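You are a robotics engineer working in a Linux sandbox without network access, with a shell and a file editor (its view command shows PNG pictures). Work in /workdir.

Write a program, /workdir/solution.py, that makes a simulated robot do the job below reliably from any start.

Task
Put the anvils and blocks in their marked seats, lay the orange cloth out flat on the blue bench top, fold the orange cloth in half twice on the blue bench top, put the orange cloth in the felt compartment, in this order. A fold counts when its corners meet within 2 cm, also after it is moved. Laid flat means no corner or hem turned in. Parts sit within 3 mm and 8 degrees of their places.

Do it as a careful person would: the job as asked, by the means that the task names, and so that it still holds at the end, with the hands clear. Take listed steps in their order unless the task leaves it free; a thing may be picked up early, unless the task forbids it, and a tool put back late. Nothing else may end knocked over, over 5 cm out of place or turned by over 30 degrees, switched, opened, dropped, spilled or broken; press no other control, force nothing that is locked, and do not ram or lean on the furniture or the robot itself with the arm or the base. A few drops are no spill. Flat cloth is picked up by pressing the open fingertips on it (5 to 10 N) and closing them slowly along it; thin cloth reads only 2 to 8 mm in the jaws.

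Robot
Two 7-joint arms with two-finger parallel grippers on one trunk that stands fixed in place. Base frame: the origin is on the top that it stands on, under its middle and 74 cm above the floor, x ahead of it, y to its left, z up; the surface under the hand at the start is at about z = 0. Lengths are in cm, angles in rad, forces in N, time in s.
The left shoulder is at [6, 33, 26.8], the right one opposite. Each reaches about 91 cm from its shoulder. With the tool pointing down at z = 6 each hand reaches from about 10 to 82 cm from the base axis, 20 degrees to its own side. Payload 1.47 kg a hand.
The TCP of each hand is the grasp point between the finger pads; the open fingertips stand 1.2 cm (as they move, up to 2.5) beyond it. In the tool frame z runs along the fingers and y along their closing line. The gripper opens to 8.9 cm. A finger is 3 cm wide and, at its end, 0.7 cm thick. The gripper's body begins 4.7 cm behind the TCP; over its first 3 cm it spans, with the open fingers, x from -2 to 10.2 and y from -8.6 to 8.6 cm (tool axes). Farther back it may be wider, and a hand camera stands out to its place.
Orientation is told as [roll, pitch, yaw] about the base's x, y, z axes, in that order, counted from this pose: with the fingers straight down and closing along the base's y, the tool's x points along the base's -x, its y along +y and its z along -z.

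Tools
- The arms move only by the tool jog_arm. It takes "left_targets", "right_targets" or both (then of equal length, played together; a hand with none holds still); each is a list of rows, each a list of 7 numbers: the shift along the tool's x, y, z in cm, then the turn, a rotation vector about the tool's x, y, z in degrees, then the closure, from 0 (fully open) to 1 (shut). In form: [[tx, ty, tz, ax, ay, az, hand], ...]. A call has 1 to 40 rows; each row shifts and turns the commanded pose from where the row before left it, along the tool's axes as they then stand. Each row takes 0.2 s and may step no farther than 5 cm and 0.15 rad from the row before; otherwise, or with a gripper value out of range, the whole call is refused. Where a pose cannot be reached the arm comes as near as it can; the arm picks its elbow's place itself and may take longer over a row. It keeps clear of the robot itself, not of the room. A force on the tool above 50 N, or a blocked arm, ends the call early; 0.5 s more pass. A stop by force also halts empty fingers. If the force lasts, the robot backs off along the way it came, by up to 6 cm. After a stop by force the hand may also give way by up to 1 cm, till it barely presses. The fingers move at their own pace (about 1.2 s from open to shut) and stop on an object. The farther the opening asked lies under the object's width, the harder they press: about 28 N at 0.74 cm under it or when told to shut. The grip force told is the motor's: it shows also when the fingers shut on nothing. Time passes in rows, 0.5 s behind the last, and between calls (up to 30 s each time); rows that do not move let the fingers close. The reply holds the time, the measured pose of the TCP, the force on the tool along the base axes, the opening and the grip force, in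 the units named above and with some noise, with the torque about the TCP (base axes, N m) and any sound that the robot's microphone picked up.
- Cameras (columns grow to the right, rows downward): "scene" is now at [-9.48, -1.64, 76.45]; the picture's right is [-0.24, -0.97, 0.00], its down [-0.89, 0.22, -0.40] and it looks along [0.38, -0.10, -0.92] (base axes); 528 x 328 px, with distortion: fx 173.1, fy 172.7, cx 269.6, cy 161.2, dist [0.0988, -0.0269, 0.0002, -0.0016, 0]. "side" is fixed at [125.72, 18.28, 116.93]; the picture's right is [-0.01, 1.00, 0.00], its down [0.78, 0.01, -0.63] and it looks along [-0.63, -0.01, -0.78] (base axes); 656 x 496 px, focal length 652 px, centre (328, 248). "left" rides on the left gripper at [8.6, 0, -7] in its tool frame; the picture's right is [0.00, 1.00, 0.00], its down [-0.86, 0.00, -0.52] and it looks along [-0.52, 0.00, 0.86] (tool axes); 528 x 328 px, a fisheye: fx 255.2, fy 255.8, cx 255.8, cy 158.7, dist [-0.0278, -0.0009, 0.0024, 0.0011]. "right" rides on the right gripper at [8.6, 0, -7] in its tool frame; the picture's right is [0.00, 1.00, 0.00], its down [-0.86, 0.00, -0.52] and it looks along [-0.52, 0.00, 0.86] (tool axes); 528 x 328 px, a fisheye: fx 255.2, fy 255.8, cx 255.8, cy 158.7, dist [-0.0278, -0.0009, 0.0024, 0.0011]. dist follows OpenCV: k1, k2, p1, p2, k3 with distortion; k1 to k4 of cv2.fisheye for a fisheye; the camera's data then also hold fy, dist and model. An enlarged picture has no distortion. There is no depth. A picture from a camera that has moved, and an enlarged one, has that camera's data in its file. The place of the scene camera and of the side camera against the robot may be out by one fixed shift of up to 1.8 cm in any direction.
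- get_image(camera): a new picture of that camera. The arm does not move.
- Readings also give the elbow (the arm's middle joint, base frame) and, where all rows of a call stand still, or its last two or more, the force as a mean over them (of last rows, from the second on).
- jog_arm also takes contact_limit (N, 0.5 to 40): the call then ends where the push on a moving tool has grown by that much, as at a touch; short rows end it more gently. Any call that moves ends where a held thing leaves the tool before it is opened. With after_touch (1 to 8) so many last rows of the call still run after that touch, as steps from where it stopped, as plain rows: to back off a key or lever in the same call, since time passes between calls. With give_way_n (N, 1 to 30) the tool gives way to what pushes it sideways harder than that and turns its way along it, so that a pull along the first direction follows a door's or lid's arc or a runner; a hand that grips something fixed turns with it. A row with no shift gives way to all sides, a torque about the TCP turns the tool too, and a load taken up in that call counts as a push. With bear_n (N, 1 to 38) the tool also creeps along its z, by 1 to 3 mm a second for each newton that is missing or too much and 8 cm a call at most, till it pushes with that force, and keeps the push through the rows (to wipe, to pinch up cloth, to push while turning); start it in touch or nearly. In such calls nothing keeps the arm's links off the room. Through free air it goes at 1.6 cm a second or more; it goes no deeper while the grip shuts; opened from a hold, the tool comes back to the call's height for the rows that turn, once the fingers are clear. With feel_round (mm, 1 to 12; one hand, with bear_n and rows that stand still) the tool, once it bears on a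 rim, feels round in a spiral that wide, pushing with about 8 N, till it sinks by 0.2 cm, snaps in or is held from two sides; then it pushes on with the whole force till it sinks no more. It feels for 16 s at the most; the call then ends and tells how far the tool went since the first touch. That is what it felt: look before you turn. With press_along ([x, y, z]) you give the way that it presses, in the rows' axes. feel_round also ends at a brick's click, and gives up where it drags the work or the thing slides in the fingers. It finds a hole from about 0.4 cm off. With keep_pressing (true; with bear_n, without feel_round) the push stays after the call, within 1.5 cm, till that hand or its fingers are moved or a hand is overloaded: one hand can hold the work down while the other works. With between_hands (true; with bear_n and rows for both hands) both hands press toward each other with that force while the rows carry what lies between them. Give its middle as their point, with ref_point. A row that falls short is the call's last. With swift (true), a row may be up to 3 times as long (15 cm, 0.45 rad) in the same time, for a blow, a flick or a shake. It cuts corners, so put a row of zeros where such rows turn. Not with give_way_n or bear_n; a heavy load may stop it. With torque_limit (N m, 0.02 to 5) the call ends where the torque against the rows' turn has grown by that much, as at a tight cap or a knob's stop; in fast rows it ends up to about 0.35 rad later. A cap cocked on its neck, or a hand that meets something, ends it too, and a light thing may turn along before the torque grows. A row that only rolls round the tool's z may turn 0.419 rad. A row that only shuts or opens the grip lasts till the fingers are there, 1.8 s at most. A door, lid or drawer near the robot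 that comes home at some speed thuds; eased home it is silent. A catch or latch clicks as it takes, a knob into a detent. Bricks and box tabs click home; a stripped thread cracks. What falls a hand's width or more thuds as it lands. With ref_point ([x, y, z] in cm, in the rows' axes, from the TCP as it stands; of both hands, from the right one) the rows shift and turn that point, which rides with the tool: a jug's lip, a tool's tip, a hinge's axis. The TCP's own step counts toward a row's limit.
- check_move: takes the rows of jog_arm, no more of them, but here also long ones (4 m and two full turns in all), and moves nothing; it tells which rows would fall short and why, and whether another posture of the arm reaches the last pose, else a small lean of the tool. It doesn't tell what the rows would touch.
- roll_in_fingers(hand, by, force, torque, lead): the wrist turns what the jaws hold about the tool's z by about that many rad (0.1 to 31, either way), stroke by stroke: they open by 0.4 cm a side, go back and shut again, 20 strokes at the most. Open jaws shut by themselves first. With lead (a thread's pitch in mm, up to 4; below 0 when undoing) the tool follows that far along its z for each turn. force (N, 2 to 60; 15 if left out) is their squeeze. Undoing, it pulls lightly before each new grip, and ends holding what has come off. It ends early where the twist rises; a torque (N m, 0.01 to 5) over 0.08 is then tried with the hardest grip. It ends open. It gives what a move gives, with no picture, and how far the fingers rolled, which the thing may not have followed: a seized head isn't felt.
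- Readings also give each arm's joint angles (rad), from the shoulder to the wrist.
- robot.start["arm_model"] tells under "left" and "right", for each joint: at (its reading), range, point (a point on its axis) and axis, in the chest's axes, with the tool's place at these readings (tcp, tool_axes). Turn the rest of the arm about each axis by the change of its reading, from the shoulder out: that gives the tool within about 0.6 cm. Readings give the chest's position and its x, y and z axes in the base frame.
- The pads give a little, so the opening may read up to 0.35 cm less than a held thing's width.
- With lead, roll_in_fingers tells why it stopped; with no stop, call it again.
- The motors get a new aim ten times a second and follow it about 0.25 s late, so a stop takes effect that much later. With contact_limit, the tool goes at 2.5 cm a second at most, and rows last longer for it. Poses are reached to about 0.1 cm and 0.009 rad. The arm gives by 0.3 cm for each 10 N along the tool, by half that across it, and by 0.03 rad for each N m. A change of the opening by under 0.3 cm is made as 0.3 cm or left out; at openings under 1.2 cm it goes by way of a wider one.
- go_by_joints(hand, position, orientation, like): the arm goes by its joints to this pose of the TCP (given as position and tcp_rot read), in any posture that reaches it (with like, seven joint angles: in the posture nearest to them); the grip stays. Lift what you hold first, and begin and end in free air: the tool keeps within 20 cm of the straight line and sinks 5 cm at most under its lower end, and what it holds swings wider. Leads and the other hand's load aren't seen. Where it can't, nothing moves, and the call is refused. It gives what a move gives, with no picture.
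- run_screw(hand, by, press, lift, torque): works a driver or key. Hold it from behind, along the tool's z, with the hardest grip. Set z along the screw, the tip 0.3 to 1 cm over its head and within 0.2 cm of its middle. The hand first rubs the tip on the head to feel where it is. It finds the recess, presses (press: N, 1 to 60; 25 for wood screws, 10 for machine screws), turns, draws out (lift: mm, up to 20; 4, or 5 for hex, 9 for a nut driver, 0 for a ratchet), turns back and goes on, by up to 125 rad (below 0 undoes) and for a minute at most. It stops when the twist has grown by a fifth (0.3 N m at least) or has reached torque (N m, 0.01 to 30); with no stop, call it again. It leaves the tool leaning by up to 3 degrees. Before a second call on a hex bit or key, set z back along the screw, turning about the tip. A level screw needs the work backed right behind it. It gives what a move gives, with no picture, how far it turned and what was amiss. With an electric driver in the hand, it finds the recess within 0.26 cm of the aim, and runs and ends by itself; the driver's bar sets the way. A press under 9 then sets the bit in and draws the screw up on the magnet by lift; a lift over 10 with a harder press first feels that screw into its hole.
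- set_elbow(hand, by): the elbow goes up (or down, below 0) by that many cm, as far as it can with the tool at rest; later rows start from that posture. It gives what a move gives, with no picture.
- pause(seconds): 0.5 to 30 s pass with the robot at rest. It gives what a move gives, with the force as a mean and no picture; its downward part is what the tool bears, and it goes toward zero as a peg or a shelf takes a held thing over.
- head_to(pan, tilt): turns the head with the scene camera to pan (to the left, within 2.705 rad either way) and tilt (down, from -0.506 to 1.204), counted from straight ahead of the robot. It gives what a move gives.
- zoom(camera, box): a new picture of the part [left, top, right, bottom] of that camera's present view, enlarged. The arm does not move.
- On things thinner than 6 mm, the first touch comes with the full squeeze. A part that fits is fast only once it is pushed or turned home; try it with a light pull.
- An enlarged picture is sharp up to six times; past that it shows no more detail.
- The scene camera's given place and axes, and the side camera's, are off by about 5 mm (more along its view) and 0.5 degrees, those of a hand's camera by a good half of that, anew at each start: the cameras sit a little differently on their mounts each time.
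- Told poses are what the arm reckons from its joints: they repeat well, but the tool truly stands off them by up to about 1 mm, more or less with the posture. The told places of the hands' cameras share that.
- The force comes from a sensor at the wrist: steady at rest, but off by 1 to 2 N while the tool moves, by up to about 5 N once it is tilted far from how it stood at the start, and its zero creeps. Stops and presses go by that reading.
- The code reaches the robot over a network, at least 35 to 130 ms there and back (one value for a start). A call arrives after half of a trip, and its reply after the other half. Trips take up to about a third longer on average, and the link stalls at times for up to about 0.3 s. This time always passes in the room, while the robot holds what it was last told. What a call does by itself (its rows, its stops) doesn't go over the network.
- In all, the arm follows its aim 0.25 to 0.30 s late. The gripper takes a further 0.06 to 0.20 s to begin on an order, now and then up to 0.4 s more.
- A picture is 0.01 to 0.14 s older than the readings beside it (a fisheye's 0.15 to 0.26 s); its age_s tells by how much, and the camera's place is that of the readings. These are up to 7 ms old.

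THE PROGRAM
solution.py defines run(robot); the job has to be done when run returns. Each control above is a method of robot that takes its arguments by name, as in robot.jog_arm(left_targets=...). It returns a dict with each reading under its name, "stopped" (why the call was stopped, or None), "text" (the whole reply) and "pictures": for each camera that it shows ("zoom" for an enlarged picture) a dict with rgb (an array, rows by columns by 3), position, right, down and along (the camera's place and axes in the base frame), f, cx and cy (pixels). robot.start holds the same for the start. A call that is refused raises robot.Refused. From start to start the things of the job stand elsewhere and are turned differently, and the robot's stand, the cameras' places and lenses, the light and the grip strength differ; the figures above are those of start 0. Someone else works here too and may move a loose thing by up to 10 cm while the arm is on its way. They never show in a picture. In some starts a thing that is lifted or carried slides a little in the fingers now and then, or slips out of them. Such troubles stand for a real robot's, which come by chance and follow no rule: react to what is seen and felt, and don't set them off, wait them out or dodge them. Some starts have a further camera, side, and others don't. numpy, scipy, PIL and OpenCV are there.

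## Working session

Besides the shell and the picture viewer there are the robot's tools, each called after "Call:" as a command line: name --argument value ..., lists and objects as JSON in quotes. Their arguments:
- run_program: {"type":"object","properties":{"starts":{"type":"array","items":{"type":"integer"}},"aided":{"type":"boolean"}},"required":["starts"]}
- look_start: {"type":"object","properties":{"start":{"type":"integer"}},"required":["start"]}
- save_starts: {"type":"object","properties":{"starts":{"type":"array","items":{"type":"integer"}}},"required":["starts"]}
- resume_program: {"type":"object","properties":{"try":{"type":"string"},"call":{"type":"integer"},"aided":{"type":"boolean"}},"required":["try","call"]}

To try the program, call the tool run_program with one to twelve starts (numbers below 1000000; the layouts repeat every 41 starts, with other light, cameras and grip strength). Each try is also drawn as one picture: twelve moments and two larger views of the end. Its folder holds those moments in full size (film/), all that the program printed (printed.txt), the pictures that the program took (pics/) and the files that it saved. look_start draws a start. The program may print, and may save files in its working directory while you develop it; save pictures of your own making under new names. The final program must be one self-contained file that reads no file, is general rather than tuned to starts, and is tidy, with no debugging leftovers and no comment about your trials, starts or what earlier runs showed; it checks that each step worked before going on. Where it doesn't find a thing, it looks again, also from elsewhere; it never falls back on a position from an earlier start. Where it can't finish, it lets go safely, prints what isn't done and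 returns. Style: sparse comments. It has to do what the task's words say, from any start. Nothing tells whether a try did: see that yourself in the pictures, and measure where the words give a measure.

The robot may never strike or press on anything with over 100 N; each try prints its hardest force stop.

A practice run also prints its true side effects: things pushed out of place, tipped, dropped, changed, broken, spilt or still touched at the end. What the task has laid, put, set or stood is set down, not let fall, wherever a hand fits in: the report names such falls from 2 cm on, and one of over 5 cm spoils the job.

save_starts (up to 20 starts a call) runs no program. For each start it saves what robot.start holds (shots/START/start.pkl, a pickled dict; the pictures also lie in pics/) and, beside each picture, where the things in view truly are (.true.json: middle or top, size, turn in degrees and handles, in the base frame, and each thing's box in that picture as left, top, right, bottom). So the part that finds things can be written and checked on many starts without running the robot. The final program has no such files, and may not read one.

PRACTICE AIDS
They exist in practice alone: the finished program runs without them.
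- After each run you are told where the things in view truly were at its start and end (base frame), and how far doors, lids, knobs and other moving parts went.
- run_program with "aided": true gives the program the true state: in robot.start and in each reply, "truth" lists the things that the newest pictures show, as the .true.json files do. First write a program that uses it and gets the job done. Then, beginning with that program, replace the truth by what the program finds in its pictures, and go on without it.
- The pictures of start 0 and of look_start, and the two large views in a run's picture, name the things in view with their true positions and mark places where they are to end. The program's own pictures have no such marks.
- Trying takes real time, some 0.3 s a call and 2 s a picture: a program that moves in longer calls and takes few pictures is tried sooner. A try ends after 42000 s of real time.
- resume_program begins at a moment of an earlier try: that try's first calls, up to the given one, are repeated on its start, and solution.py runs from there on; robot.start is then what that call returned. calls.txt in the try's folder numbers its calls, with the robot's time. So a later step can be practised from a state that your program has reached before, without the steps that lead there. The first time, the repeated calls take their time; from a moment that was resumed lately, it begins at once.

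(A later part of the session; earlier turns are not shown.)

```bash
cd /workdir; cat src/base.py
```

```text
from itertools import combinations, product

import cv2
import numpy as np
from scipy import ndimage
from scipy.optimize import least_squares
from scipy.spatial.transform import Rotation

HANDS = ("left", "right")
OTHER = {"left": "right", "right": "left"}
SIDE = {"left": 1, "right": -1}
UP = np.array([0.0, 0.0, 1.0])
TOOL_DOWN = np.diag([-1.0, 1.0, -1.0])
CAMERA_AT = np.array([8.6, 0.0, -7.0])
CAMERA_TILT = np.radians(31.1)
FULL_OPEN = 8.9


class Trouble(Exception):
    """A step did not work out."""


def unit(v):
    v = np.asarray(v, float)
    return v / np.maximum(np.linalg.norm(v, axis=-1, keepdims=True), 1e-12)


def norm(v):
    return np.linalg.norm(v, axis=-1)


def turn(rotvec):
    return Rotation.from_rotvec(rotvec).as_matrix()


def rotvec(R):
    return Rotation.from_matrix(R).as_rotvec()


def heading(v):
    return np.arctan2(v[1], v[0])


def level(angle):
    return np.array([np.cos(angle), np.sin(angle), 0.0])


def wrap(angle):
    return (angle + np.pi) % (2 * np.pi) - np.pi


def at_height(p, z):
    return np.array([p[0], p[1], z], float)


class Pose:
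    def __init__(self, p=(0, 0, 0), R=np.eye(3)):
        self.p, self.R = np.array(p, float), np.array(R, float)

    def __call__(self, points):
        return np.asarray(points, float) @ self.R.T + self.p

    def __matmul__(self, other):
        return Pose(self(other.p), self.R @ other.R)

    def inv(self):
        return Pose(-self.R.T @ self.p, self.R.T)

    def shifted(self, by):
        return Pose(self.p + by, self.R)


def tip_reach(width):
    """How far the fingertips stand beyond the TCP; they swing on 5.5 cm links."""
    return np.sqrt(5.5 ** 2 - (3.55 - (FULL_OPEN - width) / 2) ** 2) - 3.0


def tool_axes(yaw, lean=(0, 0, 0)):
    """Tool turned by yaw, with its fingers leaning from straight down toward the level vector lean (rad)."""
    return turn(np.cross(lean, UP)) @ turn(UP * yaw) @ TOOL_DOWN


def tool_yaw(R):
    return np.arctan2(-R[1, 0] - R[0, 1], R[1, 1] - R[0, 0])


def tool_lean(R):
    return unit(at_height(R[:, 2], 0)) * (np.pi - tilt_of(R))


def tilt_of(R):
    return np.arccos(np.clip(R[2, 2], -1, 1))


class View:
    """A picture with its camera."""

    def __init__(self, picture, mount=Pose(), fingers=()):
        self.rgb, self.fingers, self.tone = picture["rgb"], fingers, None
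        axes = np.array([picture["right"], picture["down"], picture["along"]], float).T
        self.told = Pose(picture["position"], Rotation.from_matrix(axes).as_matrix())
        self.pose = self.told @ mount
        self.f = np.array([picture["f"], picture.get("fy", picture["f"])], float)
        self.centre = np.array([picture["cx"], picture["cy"]], float)
        self.size = np.array(self.rgb.shape[1::-1])
        self.lens = None
        if picture.get("model"):
            k = picture["dist"]
            if picture["model"] == "fisheye":
                a = np.linspace(0, 1.5, 400)
                self.lens = np.tan(a), a * (1 + k[0] * a ** 2 + k[1] * a ** 4 + k[2] * a ** 6 + k[3] * a ** 8)
            else:
                r = np.linspace(0, 1.9, 400)
                self.lens = r, np.maximum.accumulate(r * (1 + k[0] * r ** 2 + k[1] * r ** 4 + k[4] * r ** 6))

    def project(self, points):
        q = (np.asarray(points, float) - self.pose.p) @ self.pose.R
        xy = q[..., :2] / np.maximum(q[..., 2:], 1e-3)
        if self.lens:
            r = np.maximum(norm(xy), 1e-9)
            xy = xy * (np.interp(r, *self.lens, right=50) / r)[..., None]
        return xy * self.f + self.centre

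    def rays(self, pixels):
        xy = (np.asarray(pixels, float) - self.centre) / self.f
        if self.lens:
            r = np.maximum(norm(xy), 1e-9)
            xy = xy * (np.interp(r, *self.lens[::-1]) / r)[..., None]
        return unit(np.concatenate([xy, np.ones_like(xy[..., :1])], -1) @ self.pose.R.T)

    def on_level(self, pixels, z):
        d = self.rays(pixels)
        return self.pose.p + d * (z - self.pose.p[2]) / np.minimum(d[..., 2:], -1e-3)

    def inside(self, pixels, margin=0):
        return np.all((pixels >= margin) & (pixels <= self.size - 1 - margin), -1)


class Rig:
    """The two arms and their cameras, moved by poses in the base frame."""

    def __init__(self, robot):
        self.robot = robot
        self.state = dict(robot.start)
        self.opening = {h: self.width(h) if self.state[h + "_finger_force"] < 5 else 0.0 for h in HANDS}
        self.mount = {h: Pose() for h in (*HANDS, "scene", "side")}
        self.shoulder = {"left": np.array([6, 33, 26.8]), "right": np.array([6, -33, 26.8])}
        self.lens = {}

    def note(self, reply):
        self.state.update(reply)
        return reply

    def pose(self, hand):
        R = Rotation.from_euler("xyz", self.state[hand + "_tcp_rot"]).as_matrix() @ TOOL_DOWN
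        return Pose(self.state[hand + "_position"], R)

    def width(self, hand):
        return self.state[hand + "_width"]

    def force(self, hand):
        return np.array(self.state[hand + "_ft_force"], float)

    def fingers(self):
        return [solid.placed(self.pose(h)) for h in HANDS for solid in gripper_solids(self.width(h))]

    def last_joint(self, hand):
        return self.state[hand + "_joint angles"][6] * SIDE[hand]

    def wrist_turn(self, hand, pose):
        """The tool's yaw counted from the middle of the last joint's range."""
        return wrap(tool_yaw(pose.R) - heading(pose([0, 0, -25]) - self.shoulder[hand]) - np.pi)

    def path(self, hand, goals, step, swing, counts=None):
        """Poses from the present one through the goals, never turning the wrist through its stop."""
        start = self.pose(hand)
        twist = self.last_joint(hand) + wrap(self.wrist_turn(hand, start) - self.last_joint(hand))
        legs = []
        for i, goal in enumerate(goals):
            yaw0, lean0, lean1 = tool_yaw(start.R), tool_lean(start.R), tool_lean(goal.R)
            spin = wrap(tool_yaw(goal.R) - yaw0)
            change = self.wrist_turn(hand, goal) - twist
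            if abs(spin) > 0.3 or norm(goal.p - start.p) > 15:
                spin = change + wrap(spin - change)
            twist += spin + wrap(change - spin)
            n = counts[i] if counts else int(max(1, np.ceil(norm(goal.p - start.p) / step),
                                                 np.ceil(np.hypot(spin, 1.3 * norm(lean1 - lean0)) / swing)))
            legs.append([Pose(start.p + (goal.p - start.p) * s, tool_axes(yaw0 + spin * s, lean0 + (lean1 - lean0) * s))
                         for s in np.arange(1, n + 1) / n])
            start = goal
        return legs

    def rows(self, start, poses, openings):
        out = []
        for pose, opening in zip(poses, openings):
            step = start.inv() @ pose
            closure = float(np.clip(1 - opening / FULL_OPEN, 0, 1))
            out.append([*step.p.tolist(), *np.degrees(rotvec(step.R)).tolist(), closure])
            start = pose
        return out

    def jog(self, rows, **options):
        for i in range(0, len(next(iter(rows.values()))), 40):
            reply = self.note(self.robot.jog_arm(**{h + "_targets": r[i:i + 40] for h, r in rows.items()}, **options))
            debug("jog", {h: self.pose(h).p for h in rows}, (reply["stopped"] or "")[:90], [l[:300] for l in reply["text"].split("\n") if "out of reach" in l] or "")
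            if reply["stopped"] or "out of reach" in reply["text"]:
                return False
        return True

    def move(self, goals, opening=None, step=4.0, swing=0.125, rest=0, **options):
        """Take each hand in goals through its poses, together; tells whether they came through."""
        goals = {h: [g] if isinstance(g, Pose) else list(g) for h, g in goals.items()}
        counts = np.max([[len(leg) for leg in self.path(h, g, step, swing)] for h, g in goals.items()], 0).tolist()
        rows = {}
        for h, g in goals.items():
            poses = sum(self.path(h, g, step, swing, counts), []) + g[-1:] * rest
            self.opening[h] = self.opening[h] if opening is None else opening
            rows[h] = self.rows(self.pose(h), poses, [self.opening[h]] * len(poses))
        return self.jog(rows, **options)

    def stroke(self, shifts, openings, **options):
        """Shift the hands from where they were last sent, a row for each shift, so that a push is kept up."""
        rows = {}
        for h, way in shifts.items():
            rows[h] = self.rows(self.pose(h), [self.pose(h).shifted(by) for by in way], openings)
            self.opening[h] = openings[-1]
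        return self.jog(rows, **options)

    def route(self, hand, goal, height=16.0):
        """Up, across and down to the goal."""
        ends = self.pose(hand), goal
        return [Pose(at_height(end.p, max(end.p[2], height)), end.R) for end in ends] + [goal]

    def travel(self, hand, goal, opening=None):
        if self.move({hand: self.route(hand, goal)}, opening, rest=2):
            return
        if not self.state["stopped"]:
            self.unbend(hand)
        if not self.move({hand: self.route(hand, goal, 22)}, opening, rest=2):
            raise Trouble(f"the {hand} hand was stopped on its way")

    def unbend(self, hand):
        """Bring an arm that has run out of reach back to an easy posture."""
        out = at_height(self.pose(hand).p - self.shoulder[hand], 0)
        place = self.shoulder[hand] + unit(out) * np.clip(norm(out) - 10, 30, 50)
        try:
            self.note(self.robot.go_by_joints(hand=hand, position=place.tolist(), orientation=[0, 0, float(wrap(heading(out) + np.pi))],
                                              like=list(self.robot.start[hand + "_joint angles"])))
            debug("unbent", self.state["text"][:300])
        except self.robot.Refused as refusal:
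            print(refusal)

    def park(self, hand):
        outward = 0.7 * SIDE[hand]
        place = self.shoulder[hand] + 30 * level(outward) + 2 * UP
        if norm(self.pose(hand).p - place) > 3:
            self.travel(hand, Pose(place, tool_axes(outward + np.pi + np.clip(self.last_joint(hand), -2.4, 2.4))))

    def reaches(self, hand, goals):
        poses = sum(self.path(hand, goals, 12.0, 0.5), [])
        try:
            reply = self.robot.check_move(**{hand + "_targets": self.rows(self.pose(hand), poses, [4.0] * len(poses))})
        except self.robot.Refused as refusal:
            debug("refused", str(refusal))
            return False
        debug("check", reply["text"][:300])
        return "fall short" not in reply["text"]

    def grip(self, hand, opening, rows=1, rest=0):
        openings = np.linspace(self.opening[hand], opening, rows + 1)[1:].tolist() + [opening] * rest
        return self.stroke({hand: np.zeros((len(openings), 3))}, openings)

    def picture(self, camera):
        picture = self.note(self.robot.get_image(camera=camera))["pictures"][camera]
        view = View(picture, self.mount[camera], self.fingers())
        if camera in HANDS:
            self.lens[camera] = View(picture)
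            self.lens[camera].pose = self.pose(camera).inv() @ view.told
        return view

    def close_up(self, hand, point, radius):
        """An enlarged picture of a ball round the point."""
        if hand not in self.lens:
            self.picture(hand)
        lens = self.lens[hand]
        q = self.pose(hand).inv()(point)
        half = min(lens.f[0] * np.arctan(radius / norm(q - lens.pose.p)), lens.size[1] / 2 - 1)
        middle = np.clip(lens.project(q), half, lens.size - 1 - half)
        box = np.round([*(middle - half), *(middle + half)]).astype(int).tolist()
        picture = self.note(self.robot.zoom(camera=hand, box=box))["pictures"]["zoom"]
        return View(picture, self.mount[hand], self.fingers())


def camera_pose(target, distance, yaw, slant=0.0):
    """Tool pose whose camera looks at target, heading yaw, slant rad up from straight down."""
    R = tool_axes(yaw, level(yaw) * (slant - CAMERA_TILT))
    sight = level(yaw) * np.sin(slant) - UP * np.cos(slant)
    return Pose(np.asarray(target) - sight * distance - R @ CAMERA_AT, R)


def tips_at(point, R, width=0.0):
    return Pose(np.asarray(point) - R[:, 2] * tip_reach(width), R)
```

```bash
cd /workdir; sed -n 1,370p src/cloth.py
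```

```text
CLOTH_SIDE = 30.7
LAYER = 0.11
FINGER_IN = 1.7
ON_HEM, BESIDE_HEM = 0.9, -0.35
BITE, SLACK, CARRY_PITCH = 2.6, 0.5, 0.8
V = dict(edge=True, over=(1.4, 1.4), gape=3.9)


def cloth_mask(view, site):
    """The cloth's pixels; against the wood of the case only its full colour tells it apart."""
    tones, pixels = colours(view.rgb), pixel_grid(view.size)[::2, ::2]
    ground = view.on_level(pixels, 0)
    felt = np.all([np.abs(site.case.inv()(view.on_level(pixels, z)) - FELT)[..., :2] < FELT_HALF - 0.3 for z in (FELT[2], CASE_TOP)], (0, 3))
    wood, near = (mask.repeat(2, 0).repeat(2, 1) for mask in
                  (hidden(CASE.placed(site.case), view.pose.p, ground, 0.8) & ~felt, site.bench.depth(ground) > -60))
    plain = is_orange(view.rgb) & near & ~wood
    hue, saturation, value = np.median(tones[:, plain], 1) if plain.sum() > 3000 else (27, 0.72, 0.9)
    full = (np.abs(tones[0] - hue) < 5) & (tones[1] > 0.86 * saturation) & (tones[2] > 0.6 * value) & near
    return ndimage.binary_opening(plain | ndimage.binary_opening(full, np.ones((7, 7))), iterations=2)


class Outline:
    """The cloth's outline on the bench, anticlockwise in even steps; its marks are where it bends."""

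    STEP = 0.25

    def __init__(self, view, pixels, z):
        points = view.on_level(pixels, z) * [1, 1, 0]
        if cv2.contourArea(np.float32(points[:, :2]), True) < 0:
            points = points[::-1]
        points = ndimage.gaussian_filter1d(points, 1.5, 0, mode="wrap")
        way = np.cumsum(norm(points - np.roll(points, 1, 0)))
        steps = np.arange(0, way[-1], self.STEP)
        self.points = np.array([np.interp(steps, way, c, period=way[-1]) for c in points.T]).T
        self.view, self.z = view, z
        self.area, self.middle = area(self.points), (self.points.min(0) + self.points.max(0)) / 2
        ahead, behind = np.roll(self.points, -8, 0) - self.points, self.points - np.roll(self.points, 8, 0)
        bend = wrap(heading(ahead.T) - heading(behind.T))
        self.marks = np.flatnonzero((bend == ndimage.maximum_filter1d(bend, 21, mode="wrap")) & (bend > 0.3))
        self.corners = max(combinations(self.marks, 4), key=lambda four: area(self.at(four)), default=(0, 1, 2, 3))
        self.sides = list(zip(self.corners, np.roll(self.corners, -1)))

    def at(self, marks):
        return self.points[np.asarray(marks) % len(self.points)]

    def depth(self, point):
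        return cv2.pointPolygonTest(np.float32(self.points[:, :2]), (float(point[0]), float(point[1])), True)

    def edges(self, mark, near=3, far=20):
        """The directions in which the outline leaves a mark, ahead and behind."""
        return unit(self.at([mark + far, mark - far]) - self.at([mark + near, mark - near]))

    def angle(self, mark, near=3, far=20):
        ahead, behind = self.edges(mark, near, far)
        return (heading(behind) - heading(ahead)) % (2 * np.pi)

    def shading(self, mark):
        """How unevenly the cloth is lit just inside a mark."""
        patch = self.at(mark) + (pixel_grid([30, 30]) * 0.1 + 0.6) @ self.edges(mark, 1, 14) + UP * self.z
        tone = np.log(blur(sample(self.view.rgb, self.view.project(patch)).mean(-1), 1.5) + 5)
        return np.hypot(*np.gradient(tone, 0.1)).mean()

    def neatness(self, mark):
        """The log odds that a mark is one of the cloth's own corners, lying flat."""
        bluntness = max(self.angle(mark, 0, 5) - 1.85, 0)
        return 1.8 - 3.8 * bluntness - 2 * abs(self.angle(mark, 2, 12) - np.pi / 2) - 4 * self.shading(mark)

    def length(self, first, last):
        return norm(self.at(last) - self.at(first))

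    def facing(self, first, last):
        return unit(np.cross(self.at(last) - self.at(first), UP))

    def stretch(self, first, last):
        return self.at(first + np.arange((last - first) % len(self.points) + 1))

    def waviness(self, first, last):
        return np.abs((self.stretch(first, last) - self.at(first)) @ self.facing(first, last)).max()

    def is_rectangle(self, long, short, tolerance):
        lengths = sorted(self.length(*side) for side in self.sides)
        return (np.abs(np.subtract(lengths, [short, short, long, long])).max() < tolerance
                and max(self.waviness(*side) for side in self.sides) < tolerance)

    def is_flat(self):
        return (self.is_rectangle(CLOTH_SIDE, CLOTH_SIDE, 1.3) and self.area > 0.955 * CLOTH_SIDE ** 2
                and max(self.angle(mark, 0, 8) for mark in self.corners) < 1.95)


def upright_reach(height):
    return np.sqrt(62.5 ** 2 - height ** 2) + 7.4


def lean_to_reach(shoulder, tips, stretch=0.0):
    """How far, and which way, the fingers must lean outward to get to a place."""
    out = at_height(tips - shoulder, 0)
    return unit(out) * max(norm(out) - upright_reach(tips[2]) - stretch, 0) / 26


def hands_apart(tools, shoulders):
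    balls, radii = np.array([[0, 0, -11], [0, 0, -22], [8, 0, -10]]), np.array([5.5, 5.0, 2.9])
    gaps = norm(tools["left"](balls)[:, None] - tools["right"](balls)) - radii - radii[:, None]
    forearms = [norm((np.linspace(tools[h].p, shoulders[h], 30) - tools[OTHER[h]](balls[1]))[:, :2]).min() for h in HANDS]
    return gaps.min() > 0.5 and min(forearms) > 10.5


def glide(waypoints, pace=3.4):
    """Stations along the waypoints, smoothed over the time of one swing of the hanging cloth."""
    way = np.r_[0, np.cumsum(norm(np.diff(waypoints, axis=0) * [1, 1, 1, 28, 3]) + 1e-6)]
    steps = np.clip(np.arange(-2, way[-1] // pace + 5) * way[-1] / (way[-1] // pace + 1), 0, way[-1])
    return np.array([np.convolve(np.interp(steps, way, c), np.ones(4) / 4, "valid") for c in np.transpose(waypoints)]).T


class Hold:
    """One pinch, or two side by side, that move as one.

    A pinch is given by its mouth, where the inner finger stands, and the way from there to the outer finger.
    A station is the mouths' middle, the heading of that way, and how much each hand is still turned to its own.
    """

    def __init__(self, rig, pinches, cameras, gape, sweep=1, step=0.0):
        self.rig, self.hands, self.gape, self.sweep, self.step = rig, list(pinches), gape, sweep, step
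        self.depth, self.pinching = gape + ON_HEM, self.hands
        middle, outward = np.mean(list(pinches.values()), 0)
        line = pinches["left"][0] - middle if len(pinches) == 2 else np.cross(UP, outward)
        self.side = np.sign(np.cross(outward, line)[2])
        self.span, self.ground = 2 * norm(pinches["left"][0] - middle), middle[2]
        self.station = np.array([*middle, heading(line) - self.side * np.pi / 2, 1])
        self.yaws = {h: -camera * self.side * np.pi / 2 for h, camera in zip(pinches, cameras)}
        self.skews = {h: wrap(heading(way) - self.station[3]) for h, (_, way) in pinches.items()}
        self.rise, self.descent, self.idle, self.neat, self.trusts = [], [], {}, False, {}

    def widen(self, by):
        self.gape, self.depth = self.gape + by, self.depth + by
        self.station[:3] -= by * level(self.station[3])

    def at(self, point, z, outward=None):
        spin = 0 if outward is None else wrap(heading(outward) - self.station[3])
        return np.array([*at_height(point, z), self.station[3] + spin, 0])

    def mouth(self, hand, station):
        return station[:3] + level(station[3] + self.side * np.pi / 2) * SIDE[hand] * self.span / 2

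    def tools(self, station):
        tools = {}
        for h in self.hands:
            tips, yaw = self.mouth(h, station), station[3] + station[4] * self.skews[h] + self.yaws[h]
            tools[h] = tips_at(tips, tool_axes(yaw, lean_to_reach(self.rig.shoulder[h], tips)))
        return tools

    def jaws(self, hand, width):
        """The tool at the present station with both fingertips down; for reach it may only lean sideways."""
        facing = self.station[3] + self.station[4] * self.skews[hand]
        mouth, outward, sideways = self.mouth(hand, self.station), level(facing), level(facing + np.pi / 2)
        need = max((lean_to_reach(self.rig.shoulder[hand], mouth + outward * by, 0.7) for by in (0, self.sweep * self.gape / 2)), key=norm)
        roll = np.clip(need @ need / (need @ sideways + 1e-9), -0.6, 0.6)
        axes = tool_axes(facing + self.yaws[hand], sideways * roll - outward * self.step / (self.gape + 0.7))
        return tips_at(mouth + outward * self.sweep * width / 2 + UP * (1.4 * abs(roll) + self.step / 2), axes, width)

    def hang(self, top):
        shares = [[0, 0, 0.1, 0, 0], [0.1, 0.1, 0.35, 0.1, 0.3], [0.75, 0.75, 1, 0.9, 1], [1] * 5]
        self.rise = list(self.station + (top - self.station) * shares)
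        return self

    def lay(self, end, forward, drop, travel):
        """Plan to hang the cloth up, drop long, and to draw it out over travel to the end."""
        steep = min(drop - 6, travel - 11)
        self.descent = [self.at(end - forward * left, z, forward) for left, z in ((steep + 4, steep + 3), (3, 3), (0, 2.5))]
        return self.hang(self.at(end - forward * travel, drop + 4.5, forward))

    def feasible(self, obstacles):
        rig, stations = self.rig, glide([self.station, *self.rise, *self.descent], 6)
        path = [{h: self.jaws(h, self.gape) for h in self.hands}] + [self.tools(s) for s in stations]
        for h, tool in path[0].items():
            twists = np.unwrap([rig.wrist_turn(h, tools[h]) for tools in path])
            leans = [norm(tool_lean(tools[h].R)) for tools in path]
            nearest = min(norm((tools[h].p - rig.shoulder[h])[:2]) for tools in path)
            if np.abs(twists).max() > (2.8 if self.span > 16 else 3.45 if self.span else 2.97) or leans[0] > 0.36 or max(leans) > 0.7 or nearest < 25.5:
                debug("no", h, np.abs(twists).max(), leans[0], max(leans), nearest)
                return False
            if gap(obstacles, tool(gripper_points(self.gape)) + UP * 0.8) < 0.5:
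                debug("no", h, "gap")
                return False
        return len(self.hands) == 1 or all(hands_apart(tools, rig.shoulder) for tools in path)


def clasp_pose(tips, outward, pitch, width=0.0):
    """The right hand pitched over to take a hem between its jaws; tips is the end of the lower pad."""
    axes = tool_axes(heading(outward) - np.pi / 2, -outward * pitch)
    return tips_at(tips + axes[:, 1] * np.sign(axes[2, 1]) * width / 2, axes, width)


class EndHold(Hold):
    """The end of the once folded cloth: the left hand pinches its closed corner, the right clasps its open one."""

    def __init__(self, rig, corner, outward, width, gape):
        mouths = [corner - outward * (gape + ON_HEM) + np.cross(outward, UP) * by for by in (width - FINGER_IN, FINGER_IN + SLACK)]
        super().__init__(rig, {h: (mouth, outward) for h, mouth in zip(HANDS, mouths)}, (1, -1), gape)
        self.pinching = ["left"]

    def tools(self, station):
        outward = level(station[3])
        lead = unit(UP * max(station[2], 2) + 2 * outward) * (self.depth - BITE - 0.4)
        return {**super().tools(station), "right": clasp_pose(self.mouth("right", station) + lead, outward, CARRY_PITCH)}


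class ClothWork:
    """Looking at the cloth, pinching it, carrying it and setting it down."""

    def __init__(self, site):
        self.site, self.rig = site, site.rig
        self.along, self.across = site.case.R[:, 0], site.case.R[:, 1]
        self.obstacles = CASE.placed(site.case) + ROBOT_FEET
        shoulder = site.case.inv()(self.rig.shoulder["right"])
        self.middle = site.case([max(shoulder[0] + 55.5, 17) + CLOTH_SIDE / 2, shoulder[1] + 7, 0])
        self.brink = -21 - np.median(site.bench.depth([self.place(along, -21) for along in range(-30, -10, 4)]))
        self.last_seen, self.missed = self.place(6, -5), []
        debug("brink", self.brink, site.case.inv()(self.middle))

    def place(self, along, across):
        return self.middle + along * self.along + across * self.across

    def way(self, degrees):
        return level(heading(self.along) + np.radians(degrees))

    def look_from_above(self, middle, radius):
        rig, height = self.rig, min(1.6 * radius + 6, 45)
        out = at_height(middle + (0.3 * height - 6.5) * self.across - rig.shoulder["left"], 0)
        over = at_height(rig.shoulder["left"] + unit(out) * np.clip(norm(out), 22, upright_reach(height)), height)
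        aside = self.site.case([-8 if norm(middle - self.site.case.p) < 16 else 4, -19, 21])
        goals = {"left": Pose(over, tool_axes(heading(-self.across))), "right": Pose(aside, tool_axes(heading(self.way(225))))}
        if not rig.move({h: rig.route(h, goal, 10) for h, goal in goals.items()}, FULL_OPEN, step=4.8, swing=0.14, rest=2):
            for hand in HANDS[::-1]:
                rig.travel(hand, goals[hand])
        return rig.close_up("left", at_height(middle, 0), radius)

    def look(self, radius=25, z=0.2):
        """The cloth's whole outline, looked for first where it was left."""
        spots = [self.last_seen, self.place(12, -8), self.site.case(FELT), self.place(5, 18), self.place(28, 5)]
        for _ in range(8):
            if not spots:
                break
            view = self.look_from_above(spots.pop(0), radius)
            found = blobs(cloth_mask(view, self.site))
            outline = found and Outline(view, found[0], z)
            if outline and outline.area > 40:
                debug("look", dict(keep=1, view=view, outline=outline.points, case=self.site.case, z=z), outline.area, np.array([(outline.length(*s), outline.waviness(*s), outline.angle(s[0], 0, 8)) for s in outline.sides]).T.round(1).tolist(), cloth_truth(self))
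                self.last_seen = outline.middle
                if in_sight(view, outline.points + UP * z, 4).mean() > 0.995:
                    return outline
                spots.insert(0, outline.middle)
            radius = 29
        raise Trouble("the cloth was not found")

    def first_feasible(self, holds):
        for hold in holds:
            if sum(norm(hold.station[:3] - place) < 1.5 for place in self.missed) < 2 and hold.feasible(self.obstacles):
                return hold

    def touch_down(self, hold, width, routes):
        """Follow the routes down until the fingertips just bear."""
        rig = self.rig
        hold.idle = {h: rig.force(h)[2] for h in routes}
        if not rig.move(routes, width, step=4.8, swing=0.14, rest=2):
            raise Trouble("the fingers did not get down to the bench")
        for _ in range(3):
            light = [h for h in routes if rig.force(h)[2] - hold.idle[h] < 1]
            if light:
                rig.stroke({h: [UP * -0.18] * 3 for h in light}, [width] * 3)
        debug("down", {h: (rig.force(h), np.array(rig.state[h + "_wrist_torque"]) @ rig.pose(h).R) for h in routes}, list(hold.idle.values()))

    def knead(self, hold, widths, force, shifts=None):
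        """Work the jaws under a steady push while each inner fingertip keeps its place, but for the shifts."""
        rig, ways = self.rig, {}
        for h in hold.pinching:
            start = hold.jaws(h, rig.opening[h]).p + UP * 0.05 * (force + hold.idle[h] - rig.force(h)[2])
            ways[h] = np.array([hold.jaws(h, width).p - start for width in widths]) + (shifts[h] if shifts else 0)
        rig.stroke(ways, list(widths))

    def pinch(self, hold, thickest=2.0):
        """Press the open fingertips on the cloth and close them along it, so that it rises between them in a ridge.

        A ridge that stands across the jaws is let out and made again, of another size.
        """
        rig, tools = self.rig, {h: hold.jaws(h, hold.gape) for h in hold.pinching}
        self.missed.append(hold.station[:3].copy())
        routes = {h: rig.route(h, tool.shifted(UP * 3), 11) for h, tool in tools.items()}
        for wider in (0, 1.1, -1.7, 1.1):
            if wider:
                self.unpinch(hold, hold.gape)
                hold.widen(wider)
                routes = dict.fromkeys(tools, [])
            self.touch_down(hold, hold.gape, {h: routes[h] + [hold.jaws(h, hold.gape).shifted(UP * z) for z in (1.6, 0.8, 0.3, -0.08)] for h in tools})
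            self.knead(hold, np.r_[np.linspace(hold.gape, 0, int(2 * hold.gape) + 1), 0, 0], 9)
            debug("closed", hold.gape, [(rig.width(h), rig.force(h)[2]) for h in tools])
            if max(map(rig.width, tools)) < thickest:
                break
        rig.stroke(dict.fromkeys(tools, np.outer([0.4, 1.0, 1.7], UP)), [0] * 3)
        hold.station[2] += 1.2
        debug("pinched", [rig.width(h) for h in tools], [round(float(norm(tool_lean(t.R))), 2) for t in tools.values()])
        if min(map(rig.width, tools)) < 1.1 * LAYER:
            self.land(hold, 0)
            self.unpinch(hold, hold.gape)
            raise Trouble("the fingers did not catch the cloth")
        self.missed = []

    def unpinch(self, hold, width):
        """Open under a push, which draws the pinched ridge flat again."""
        lifts = np.outer([0] * 9 + [0.6, 2, 4], UP)
        self.knead(hold, np.r_[0, np.linspace(1.2, width, 6), [width] * 5], 5, dict.fromkeys(hold.pinching, lifts))

    def holds(self, hand):
        return self.rig.opening[hand] == 0 and self.rig.width(hand) > 0.6 * LAYER

    def follow(self, hold, stations, **options):
        path = [hold.tools(s) for s in stations]
        arrived = self.rig.move({h: [tools[h] for tools in path] for h in hold.hands}, step=4.9, swing=0.145, **options)
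        hold.station = stations[-1 if arrived else np.argmin([norm(tools["left"].p - self.rig.pose("left").p) for tools in path])]
        return arrived

    def carry(self, hold, waypoints, pace=3.4, **options):
        if not self.follow(hold, glide([hold.station, *waypoints], pace), **options) or not all(map(self.holds, hold.hands)):
            debug("lost", hold.station, [self.rig.width(h) for h in hold.hands])
            self.put_down(hold)
            raise Trouble("the cloth did not stay in the fingers")
        debug("peek", self, hold.station[:3], [self.rig.width(h) for h in hold.hands])

    def put_down(self, hold):
        """Lower what is still held onto the free part of the bench."""
        if any(map(self.holds, hold.hands)):
            spot = hold.station[:3] if hold.station[2] < 13 else self.place(0, 10)
            self.follow(hold, glide([hold.station, hold.at(spot, min(hold.station[2], 8)), hold.at(spot, 1.5)]))
        self.last_seen = hold.station[:3]

    def land(self, hold, back=0.6):
        """Set the pinches down a little backward, so that the edge before them lies outward."""
        way = UP * (hold.station[2] - hold.ground) + back * level(hold.station[3])
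        hold.station = hold.station - np.r_[way, 0, 0]
        self.touch_down(hold, 0, {h: [hold.jaws(h, 0).shifted(way * s - UP * 0.03) for s in (0.75, 0.45, 0.2, 0)] for h in hold.pinching})

    def let_go(self):
        hands = [h for h in HANDS if self.rig.opening[h] == 0]
        if hands:
            self.rig.stroke(dict.fromkeys(hands, np.outer([0.02, 0.04, 0.06, 0.08, 0.1, 0.12, 1, 3], UP)), [6.0] * 8)


class Spreading(ClothWork):
    """Opens the cloth out by hanging it up and drawing it out on the bench, again and again."""

    def __init__(self, site):
        super().__init__(site)
        self.trail, self.held = None, []

    def trust(self, outline, mark):
        """How likely a mark is at one of the cloth's own corners; the one that hung lowest always is."""
        odds = outline.neatness(mark) - 0.5
        if self.trail is not None:
            odds += 2.5 * np.exp(((outline.at(mark) - outline.points) @ self.trail).min() / 4)
        former = [0.75 * trust for place, trust in self.held if mark == min(outline.marks, key=lambda m: norm(outline.at(m) - place))]
        return max([1 / (1 + np.exp(-odds))] + former)

    def single_holds(self, outline):
        """Pinches for the left hand: at the corners that look best, else anywhere on the cloth."""
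        spots = []
        for trust, mark in sorted(((self.trust(outline, m), m) for m in outline.marks), reverse=True):
            inward = unit(outline.edges(mark).sum(0))
            spots.append((trust, outline.at(mark) + inward * 5.8, -inward))
        inner = [p for p in Plan(outline.middle, 15, 2.5).points.reshape(-1, 3) if outline.depth(p) > 2]
```

```bash
cd /workdir; sed -n 370,702p src/cloth.py
```

```text
        inner = [p for p in Plan(outline.middle, 15, 2.5).points.reshape(-1, 3) if outline.depth(p) > 2]
        for point in sorted(inner, key=outline.depth, reverse=True):
            spots += [(0, at_height(point, z), way) for z in (0, FELT[2]) for way in (self.along, self.across)]
        for (trust, mouth, outward), camera in product(spots, (1, -1)):
            if outline.depth(mouth) > 1:
                hold = Hold(self.rig, {"left": (mouth, outward)}, [camera], 4.3)
                hold.trusts = {"left": trust}
                debug("note", hold, "D", trust, self.site.case.inv()(mouth))
                yield hold.lay(self.place(15, 16), self.way(48), 36, 43)

    def corner_pinch(self, outline, mark, leaving, chord, sense, depth):
        """The pinch next to a mark on the edge that leaves it."""
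        along = level(heading(chord) + np.clip(wrap(heading(leaving) - heading(chord)), -0.6, 0.6))
        inward = np.cross(UP, along) * sense
        for shift in np.arange(FINGER_IN - 0.2, 7, 0.5):
            mouth = outline.at(mark) + along * shift + inward * depth
            if outline.depth(mouth) > 0.4:
                break
        return mouth, -inward

    def edge_holds(self, outline, first, last, gape):
        """The ways to take the outline's stretch between two marks by its ends."""
        chord = outline.at(last) - outline.at(first)
        pinches = [self.corner_pinch(outline, first, outline.edges(first)[0], chord, 1, gape + ON_HEM),
                   self.corner_pinch(outline, last, outline.edges(last)[1], -chord, -1, gape + ON_HEM)]
        for order, cameras in product((1, -1), ((1, 1), (-1, 1), (1, -1))):
            hold = Hold(self.rig, dict(zip(HANDS, pinches[::order])), cameras, gape)
            hold.trusts = {h: self.trust(outline, mark) for h, mark in zip(HANDS, (first, last)[::order])}
            yield hold

    def over_brink(self, hold, outward, drop, end):
        """Plan to hang the cloth beside the bench and to draw it up over the edge, which wipes its lower hem straight."""
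        hold.descent = [hold.at(self.place(0, self.brink + by), z, outward) for by, z in ((-5, drop), (-5, drop - 8), (4, 0.7 * drop - 5))] + end
        return hold.hang(hold.at(self.place(0, self.brink - 2), drop + 4, outward))

    def on_bench(self, hold):
        forward, overhang = -hold.side * self.across, max(hold.span + 2 * FINGER_IN - CLOTH_SIDE, 0)
        drop = np.hypot(CLOTH_SIDE - hold.depth, CLOTH_SIDE - hold.span)
        return hold.lay(self.place(overhang / 2, 1) + 14 * forward, forward, drop, 35)

    def rough_holds(self, outline):
        """Two-handed holds on a cloth that is still doubled, those first that are most likely on one hem."""
        trust, edges = {m: self.trust(outline, m) for m in outline.marks}, []
        for a, b in product(outline.marks, repeat=2):
            length, way = outline.length(a, b), len(outline.stretch(a, b)) * outline.STEP
            if 17 < length < CLOTH_SIDE + 2.5 and way < min(1.5 * length, CLOTH_SIDE + 9) and max(trust[a], trust[b]) > 0.4:
                whole = np.exp(-((CLOTH_SIDE - length) / 7) ** 2 - outline.waviness(a, b) / 3)
                if len(self.held) < 2 or any(norm(outline.at([a, b]) - place).min() > 7 for place, _ in self.held):
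                    edges.append((trust[a] + trust[b] + max(trust[a], trust[b]) + 1.2 * whole, a, b))
        for merit, a, b in sorted(edges, reverse=True):
            if merit > max(edges)[0] - 0.9:
                for hold in self.edge_holds(outline, a, b, 4.0):
                    hold.neat = min(outline.neatness(a), outline.neatness(b)) > 0.3 and outline.length(a, b) > CLOTH_SIDE - 2
                    edge = hold.neat and hold.side < 0 and V["edge"]
                    debug("note", hold, "R" + "-+"[int(hold.side < 0)] + "e" * int(edge), merit, hold.trusts, self.site.case.inv()(outline.at([a, b]))[:, :2].ravel(), hold.span, max(edges)[0])
                    yield self.ironed(hold) if edge else self.on_bench(hold)

    def ironed(self, hold):
        outward = -hold.side * self.across
        return self.over_brink(hold, outward, CLOTH_SIDE - hold.depth, [hold.at(self.place(0, v), z, outward) for v, z in ((5, 4), (12, 2.5))])

    def hem_holds(self, outline, tries):
        """Holds on a hem of a cloth that lies nearly open. Taking the hem next to the case turns it a quarter round each time."""
        options = []
        for side in outline.sides:
            neatness = min(outline.neatness(side[0]), outline.neatness(side[1]), 1)
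            merit = neatness - 0.6 * max(abs(outline.length(*side) - CLOTH_SIDE) - 1, 0) - 0.8 * outline.facing(*side) @ self.along
            for hold in self.edge_holds(outline, *side, 3.5):
                hold.neat = True
                options.append((max(merit, -1) - 0.3 * hold.side * tries + 0.01 * merit, hold))
        for merit, hold in sorted(options, key=lambda option: -option[0]):
            if hold.side < 0 and (V["edge"] or tries > 1):
                debug("note", hold, "He", merit, np.degrees(hold.station[3] - heading(self.along)), hold.span)
                yield self.ironed(hold)
            debug("note", hold, "H" + "-+"[int(hold.side < 0)], merit, np.degrees(hold.station[3] - heading(self.along)), hold.span)
            yield self.on_bench(hold)

    def tighten(self, hold):
        """Draw the hands apart until the cloth is taut between them or a whole hem long."""
        rig, full = self.rig, CLOTH_SIDE - 2 * FINGER_IN
        if len(hold.hands) == 2 and hold.span < full - 1:
            hold.span = full
            taut = not self.follow(hold, [hold.station], contact_limit=3.5)
            tips = [rig.pose(h)([0, 0, tip_reach(0)]) for h in HANDS]
            hold.span = norm(tips[0] - tips[1]) - 0.5 * taut
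            debug("tightened", taut, hold.span, {h: (rig.force(h), rig.width(h)) for h in HANDS})

    def lay_out(self, hold):
        debug("ACT", *hold.note)
        self.pinch(hold)
        self.trail, self.held = None, []
        single = max(self.rig.width(h) for h in hold.hands) < 2.5 * LAYER
        self.carry(hold, hold.rise[:-1])
        self.tighten(hold)
        self.carry(hold, hold.rise[-1:] + hold.descent)
        if hold.neat and single:
            self.land(hold)
            self.unpinch(hold, hold.gape + 1.2)
        else:
            self.follow(hold, glide([hold.station, hold.at(hold.station[:3] - 0.6 * level(hold.station[3]), 1.3)]))
            self.let_go()
        self.trail = unit(at_height(hold.rise[-1] - hold.station, 0))
        self.held = [(hold.mouth(h, hold.station) - 3 * self.trail, trust) for h, trust in hold.trusts.items()]
        self.last_seen = hold.station[:3] + (12 if len(hold.hands) == 1 else 9) * self.trail

    def spread(self, usable):
        """Lay the cloth out until it is flat and usable gives a hold on it."""
        doubled, opened = 0, 0
        for _ in range(30):
            outline = self.look()
            hold = outline.is_flat() and usable(outline)
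            if hold:
                return hold
            if outline.area > 0.78 * CLOTH_SIDE ** 2:
                opened += 1
                hold = opened <= 7 and self.first_feasible(self.hem_holds(outline, opened))
            elif outline.area > 0.31 * CLOTH_SIDE ** 2 or self.held:
                doubled += 1
                hold = doubled <= 5 and self.first_feasible(self.rough_holds(outline))
            if not hold:
                doubled, opened, hold = 0, 0, self.first_feasible(self.single_holds(outline))
            if not hold:
                raise Trouble("the cloth is out of reach")
            try:
                self.lay_out(hold)
            except Trouble as trouble:
                debug("TROUBLE", str(trouble))
                self.let_go()
        raise Trouble("the cloth would not lie flat")


class Folding(Spreading):
    """Spreads the cloth, folds it twice and lays it on the felt."""

    TRAIN = 24.1

    def first_holds(self, outline):
        outward = -self.across
        side = max(outline.sides, key=lambda side: outline.facing(*side) @ self.way(-80))
        half, hem = outline.length(*side) / 2 + 0.2 - FINGER_IN, self.place(-1, -5)
        hold = Hold(self.rig, {h: self.side_pinch(outline, side, SIDE[h] * half, 3.5 + ON_HEM) for h in HANDS}, (1, 1), 3.5)
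        if V["edge"]:
            yield self.over_brink(hold, outward, CLOTH_SIDE - hold.depth, [self.turning_point(hold, hem, outward)])
        yield self.doubling(hold, hem, outward)

    def turning_point(self, hold, hem, outward):
        return hold.at(hem - outward * (self.TRAIN - hold.depth), 12, outward)

    def doubling(self, hold, hem, outward):
        """Plan to hang the cloth up and to draw it backward until its free end lies at hem."""
        hold.descent = [hold.at(hem - outward * 9, 12, outward), self.turning_point(hold, hem, outward)]
        return hold.hang(hold.at(hem + outward * 9, CLOTH_SIDE + 3.7 - hold.depth, outward))

    def side_pinch(self, outline, side, offset, depth):
        """A pinch across one side of the outline, offset along it from its middle."""
        outward, points = outline.facing(*side), outline.stretch(*side)
        spot = outline.at(side).mean(0) + np.cross(UP, outward) * offset
        near = points[np.argsort(norm(np.cross(points - spot, outward)))[:10]]
        return spot + outward * (((near - spot) @ outward).max() - depth), outward

    def free_corner(self, hand, guess, outward, sideways):
        """Where a corner of the cloth's free end lies, and how much of it is cut off."""
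        view = self.rig.close_up(hand, guess, 7)
        points = view.on_level(np.argwhere(cloth_mask(view, self.site))[::3, ::-1], 0.2)
        points = points[~hidden(self.obstacles + view.fingers, view.pose.p, points, 0.3)] - guess
        a, b = (points[(np.abs(points) < 6).all(1)] @ np.transpose([outward, sideways])).T
        if len(a) < 200:
            return guess, np.inf
        ahead = np.percentile(a, 99.9)
        aside = np.percentile(b[a > ahead - 3], 99.8)
        cut = ahead + aside - np.percentile(a + b, 99.98)
        debug("corner", dict(keep=1, view=view), hand, self.site.case.inv()(guess + ahead * outward + aside * sideways), ahead, aside, cut, cloth_truth(self))
        return guess + ahead * outward + aside * sideways, cut

    def free_end(self, hold, bluntest):
        """The two corners that lie before the pinches, or None if they are not lying straight."""
        outward, corners = level(hold.station[3]), {}
        for h in HANDS:
            sideways = np.cross(UP, outward) * hold.side * SIDE[h]
            guess = at_height(hold.mouth(h, hold.station), 0) + outward * (self.TRAIN - hold.depth) + sideways * FINGER_IN
            corner, cut = self.free_corner(h if h in hold.pinching else "left", guess, outward, sideways)
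            if cut > bluntest or norm(corner - guess) > 4:
                return None
            corners[h] = corner - 0.5 * max(cut - 0.4, 0) * (outward + sideways)
        return corners if abs(norm(corners["left"] - corners["right"]) - hold.span - 2 * FINGER_IN) < 1.8 else None

    def double_over(self, hold, layers):
        """Lay the free half down backward, then bring the held end forward and set it down on top."""
        self.trail, self.held = None, []
        for way_up in (hold.rise, hold.rise[-2:], hold.rise[-2:]):
            self.carry(hold, way_up)
            if layers == 2:
                self.carry(hold, hold.descent[:-1], 3)
            self.carry(hold, hold.descent[-1:] if layers == 2 else hold.descent, 3, rest=3)
            corners = self.free_end(hold, 1 + 0.3 * layers)
            if corners:
                break
            debug("ACT", "re")
        else:
            self.follow(hold, glide([hold.station, hold.at(hold.station[:3] - 6 * level(hold.station[3]), 1.3)]))
            raise Trouble("the cloth's free end would not lie straight")
        hem, line = sum(corners.values()) / 2, unit(corners["left"] - corners["right"])
        if layers == 2:
            hem = corners["left"] - line * (hold.span / 2 + FINGER_IN)
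        outward, left = np.cross(line, UP) * hold.side, hold.depth - V["over"][layers - 1]
        self.carry(hold, [hold.at(hem - outward * by, z, outward) for by, z in ((left + 6.5, 10.5), (left + 1.5, 4.5), (left, 2.1))], 2.2)
        self.trail, self.last_seen, hold.ground = outward, hem - outward * CLOTH_SIDE / 4, (layers - 1) * 2 * LAYER
        self.land(hold)
        self.unpinch(hold, hold.gape + 0.2)
        return corners["right"], outward

    def first_fold(self, hold):
        debug("ACT", "f1")
        self.pinch(hold, 0.6)
        self.double_over(hold, 1)
        return self.checked(self.look(20, 0.3), CLOTH_SIDE)

    def checked(self, outline, length):
        debug("FOLDED", fold_error(length))
        if not outline.is_rectangle(length, CLOTH_SIDE / 2, 1.9):
            raise Trouble("the cloth's layers do not lie evenly")
        return outline

    def slide(self, spot, layers, shift, spin=0.0):
        """Press the open fingertips on the folded cloth and move it over the bench as one piece."""
        rig = self.rig
        hold = Hold(rig, {"left": (at_height(spot, layers * LAYER / 2), self.way(170 - np.degrees(max(spin, 0))))}, [-1], 7.0, sweep=0)
        start = hold.jaws("left", 7.0)
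        self.touch_down(hold, 7.0, {"left": rig.route("left", start.shifted(UP * 3), 11) + [start.shifted(UP * z) for z in (1.6, 0.8, 0.3, 0)]})
        start = rig.pose("left")
        shares = np.linspace(0, 1, int(max(norm(shift) / 1.5, abs(spin) / 0.13)) + 5)[1:]
        rig.move({"left": [Pose(start.p + at_height(shift, 0) * s, turn(UP * spin * s) @ start.R) for s in shares]}, swing=0.149, rest=1)
        debug("slid", rig.force("left"))
        rig.stroke({"left": np.outer([0.5, 1.5, 4], UP)}, [7.0] * 3)

    def find_brink(self, view, spot):
        """How far across the bench its edge lies, by the sharpest change of colour."""
        offsets = self.brink + np.arange(-2, 2, 0.05)
        tones = sample(blur(view.rgb, 1), view.project([[self.place(along, offset) for along in spot + np.arange(-4, 9, 0.5)] for offset in offsets]))
        return offsets[np.median(norm(np.gradient(tones, axis=0)), 1).argmax()]

    def open_corner(self, outline):
        """Where the cloth's own corners meet on the side of the case, the way that side faces and its width."""
        edge, end = (max(outline.sides, key=lambda side: outline.facing(*side) @ -way) for way in (self.across, self.along))
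        outward = unit(np.cross(outline.facing(*edge), UP) * outline.length(*edge) + outline.facing(*end) * outline.length(*end))
        axes, mark = np.array([outward, np.cross(UP, outward)]), outline.at(end[1])
        points = (outline.points - mark) @ axes.T
        return mark + points[norm(points) < 3.5].max(0) @ axes, outward, np.ptp(points[points[:, 0] > -5, 1])

    def clasp(self, outline, layers, spot, facing, angle, grasp):
        """Slide the open corner off the bench's edge into the right hand's waiting jaws.

        The fingers come in at angle to the cloth's side, and their tips reach grasp along it and across it.
        """
        rig, length = self.rig, 2 * CLOTH_SIDE / layers
        corner, outward, _ = self.open_corner(outline)
        press, spin = np.array([-3.5 - 0.28 * length, -8.5, 0]), wrap(heading(facing) - heading(outward))
        start, end = corner + turn(UP * heading(outward)) @ press, self.place(spot, self.brink + 1.2) + turn(UP * heading(facing)) @ press
        self.slide(start, layers, end - start, spin)
        self.last_seen = end + turn(UP * spin) @ (outline.middle - start)
        outline = self.checked(self.look(8 + 0.4 * length), length)
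        self.brink = self.find_brink(outline.view, spot)
        corner, outward, width = self.open_corner(outline)
        inward, back = np.cross(outward, UP), level(heading(outward) + angle)
        tips = corner - grasp[0] * outward + grasp[1] * inward
        shift = inward * ((self.place(0, self.brink - 0.4) - tips - 1.55 * np.cross(back, UP)) @ self.across) / (inward @ self.across)
        tips = tips + shift
        debug("edge", self.brink, self.site.case.inv()(corner), np.degrees(heading(-outward) - heading(self.along)), width, norm(shift))
        waiting = clasp_pose(tips - 1.15 * UP, back, 1.3, 3.5)
        way = rig.route("right", waiting.shifted(8 * UP - 2.5 * self.across), 14) + [waiting.shifted(-by * self.across) for by in (2.5, 0.8, 0)]
        if not rig.move({"right": way}, 3.5, rest=2):
            raise Trouble("the right hand did not get to the bench's edge")
        debug("waiting", rig.force("right"), rig.state["right_joint angles"], rig.pose("right").p - waiting.p)
        self.slide(corner + turn(UP * heading(outward)) @ press, layers, shift)
        debug("hand", dict(keep=1, view=rig.close_up("right", tips, 5)), cloth_truth(self))
        widths = [2.8, 2.1, 1.4, 0.7, 0, 0, 0]
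        rig.stroke({"right": [clasp_pose(tips + UP * (0.2 - 0.35 * width), back, 1.3, width).p - waiting.p for width in widths]}, widths)
        debug("clasped", rig.width("right"))
        return corner + shift, outward, width

    def second_fold(self, outline):
        debug("ACT", "f2")
        rig, outward = self.rig, -self.along
        hold = EndHold(rig, *self.clasp(outline, 2, -1, self.way(196), 0, (BITE, FINGER_IN)), V["gape"])
        rig.move({"right": hold.tools(hold.station)["right"]})
        self.pinch(hold)
        drop, hem, start = CLOTH_SIDE - hold.depth, self.place(-12, 0), hold.station[:3]
        hold.rise = [hold.at(start, 8), hold.at(0.7 * start + 0.3 * hem, drop + 2), hold.at(hem + outward * 4, drop + 2, outward)]
        hold.descent = [hold.at(hem - outward * by, z, outward) for by, z in ((2, drop - 2.5), (8, drop - 8), (18, 10), (drop - 0.7, 3))]
        hold.descent += [hold.descent[-1] + np.r_[-outward, 0, 0], self.turning_point(hold, hem - 0.5 * outward, outward)]
        corner, outward = self.double_over(hold, 2)
        inward = np.cross(outward, UP)
        tips = corner - (BITE + 0.5) * outward + UP * 1.1
        tips += inward * ((hold.mouth("right", hold.station) - tips) @ inward - SLACK / 2)
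        rig.move({"right": clasp_pose(tips, outward, CARRY_PITCH)}, step=0.6)
        self.unclasp(outward)
        debug("hand", dict(keep=1, view=rig.close_up("right", tips, 5)), cloth_truth(self), fold_error(15))
        return self.checked(self.look(14, 0.3), CLOTH_SIDE / 2)

    def unclasp(self, outward):
        way = (0, 0.3), (0, 0.6), (0, 0.7), (0.5, 0.7), (1.5, 0.8), (2.5, 0.9), (3.5, 1.1), (4.3, 2), (4.5, 6)
        self.rig.stroke({"right": [outward * by + UP * z for by, z in way]}, [2.0] * len(way))

    def stow(self, outline):
        """Take the packet by its four corners, so that they stay together, and lay it on the felt."""
        debug("ACT", "st")
        rig, felt, outward = self.rig, self.site.case(FELT), self.way(-45)
        corner, facing, _ = self.clasp(outline, 4, -9, self.way(188), np.pi / 4, (2.3, 2.3))
        back, drop = level(heading(facing) + np.pi / 4), 18
        rig.move({"left": rig.route("left", Pose(self.place(-3, 12) + 28 * UP, tool_axes(heading(-self.across))))})
        rig.move({"right": [clasp_pose(corner - back * by + UP * z, back, pitch) for by, z, pitch in ((5, 5, 1.0), (14, drop, 0.5), (14, drop + 9, 0.45))]}, step=2.5)
        debug("peek", self, rig.pose("right").p, rig.width("right"))
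        rig.move({"right": [clasp_pose(felt + outward * by + UP * z, outward, 0.45) for by, z in ((-4, drop + 7), (-10, drop + 4), (-10.5, drop + 1.5))]}, step=2, rest=3)
        debug("peek", self, rig.pose("right").p, rig.width("right"))
        rig.move({"right": [clasp_pose(felt + outward * by + UP * z, outward, 0.45) for by, z in ((-6, drop - 1.6), (2, 9), (6.3, 3.4), (7.7, 1.6))]}, step=1.5, rest=1)
        debug("peek", self, rig.pose("right").p, rig.width("right"), rig.force("right"))
        self.unclasp(outward)
        debug("hand", dict(keep=1, view=rig.close_up("right", felt + 8 * outward, 5)), cloth_truth(self), fold_error(15))
        self.trail, self.last_seen = None, felt
        outline = self.checked(self.look(14, FELT[2] + 0.3), CLOTH_SIDE / 2)
        debug("STOWED", np.abs(self.site.case.inv()(outline.points) - FELT).max(0), fold_error(15))
        if np.any(np.abs(self.site.case.inv()(outline.points) - FELT)[:, :2] > FELT_HALF + 0.3):
            raise Trouble("the cloth is not inside the felt compartment")

    def run(self):
        for _ in range(6):
            hold = self.spread(lambda outline: self.first_feasible(self.first_holds(outline)))
            try:
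                return self.stow(self.second_fold(self.first_fold(hold)))
            except Trouble as trouble:
                debug("TROUBLE", str(trouble))
                self.let_go()
        raise Trouble("the cloth could not be folded and put away")
```

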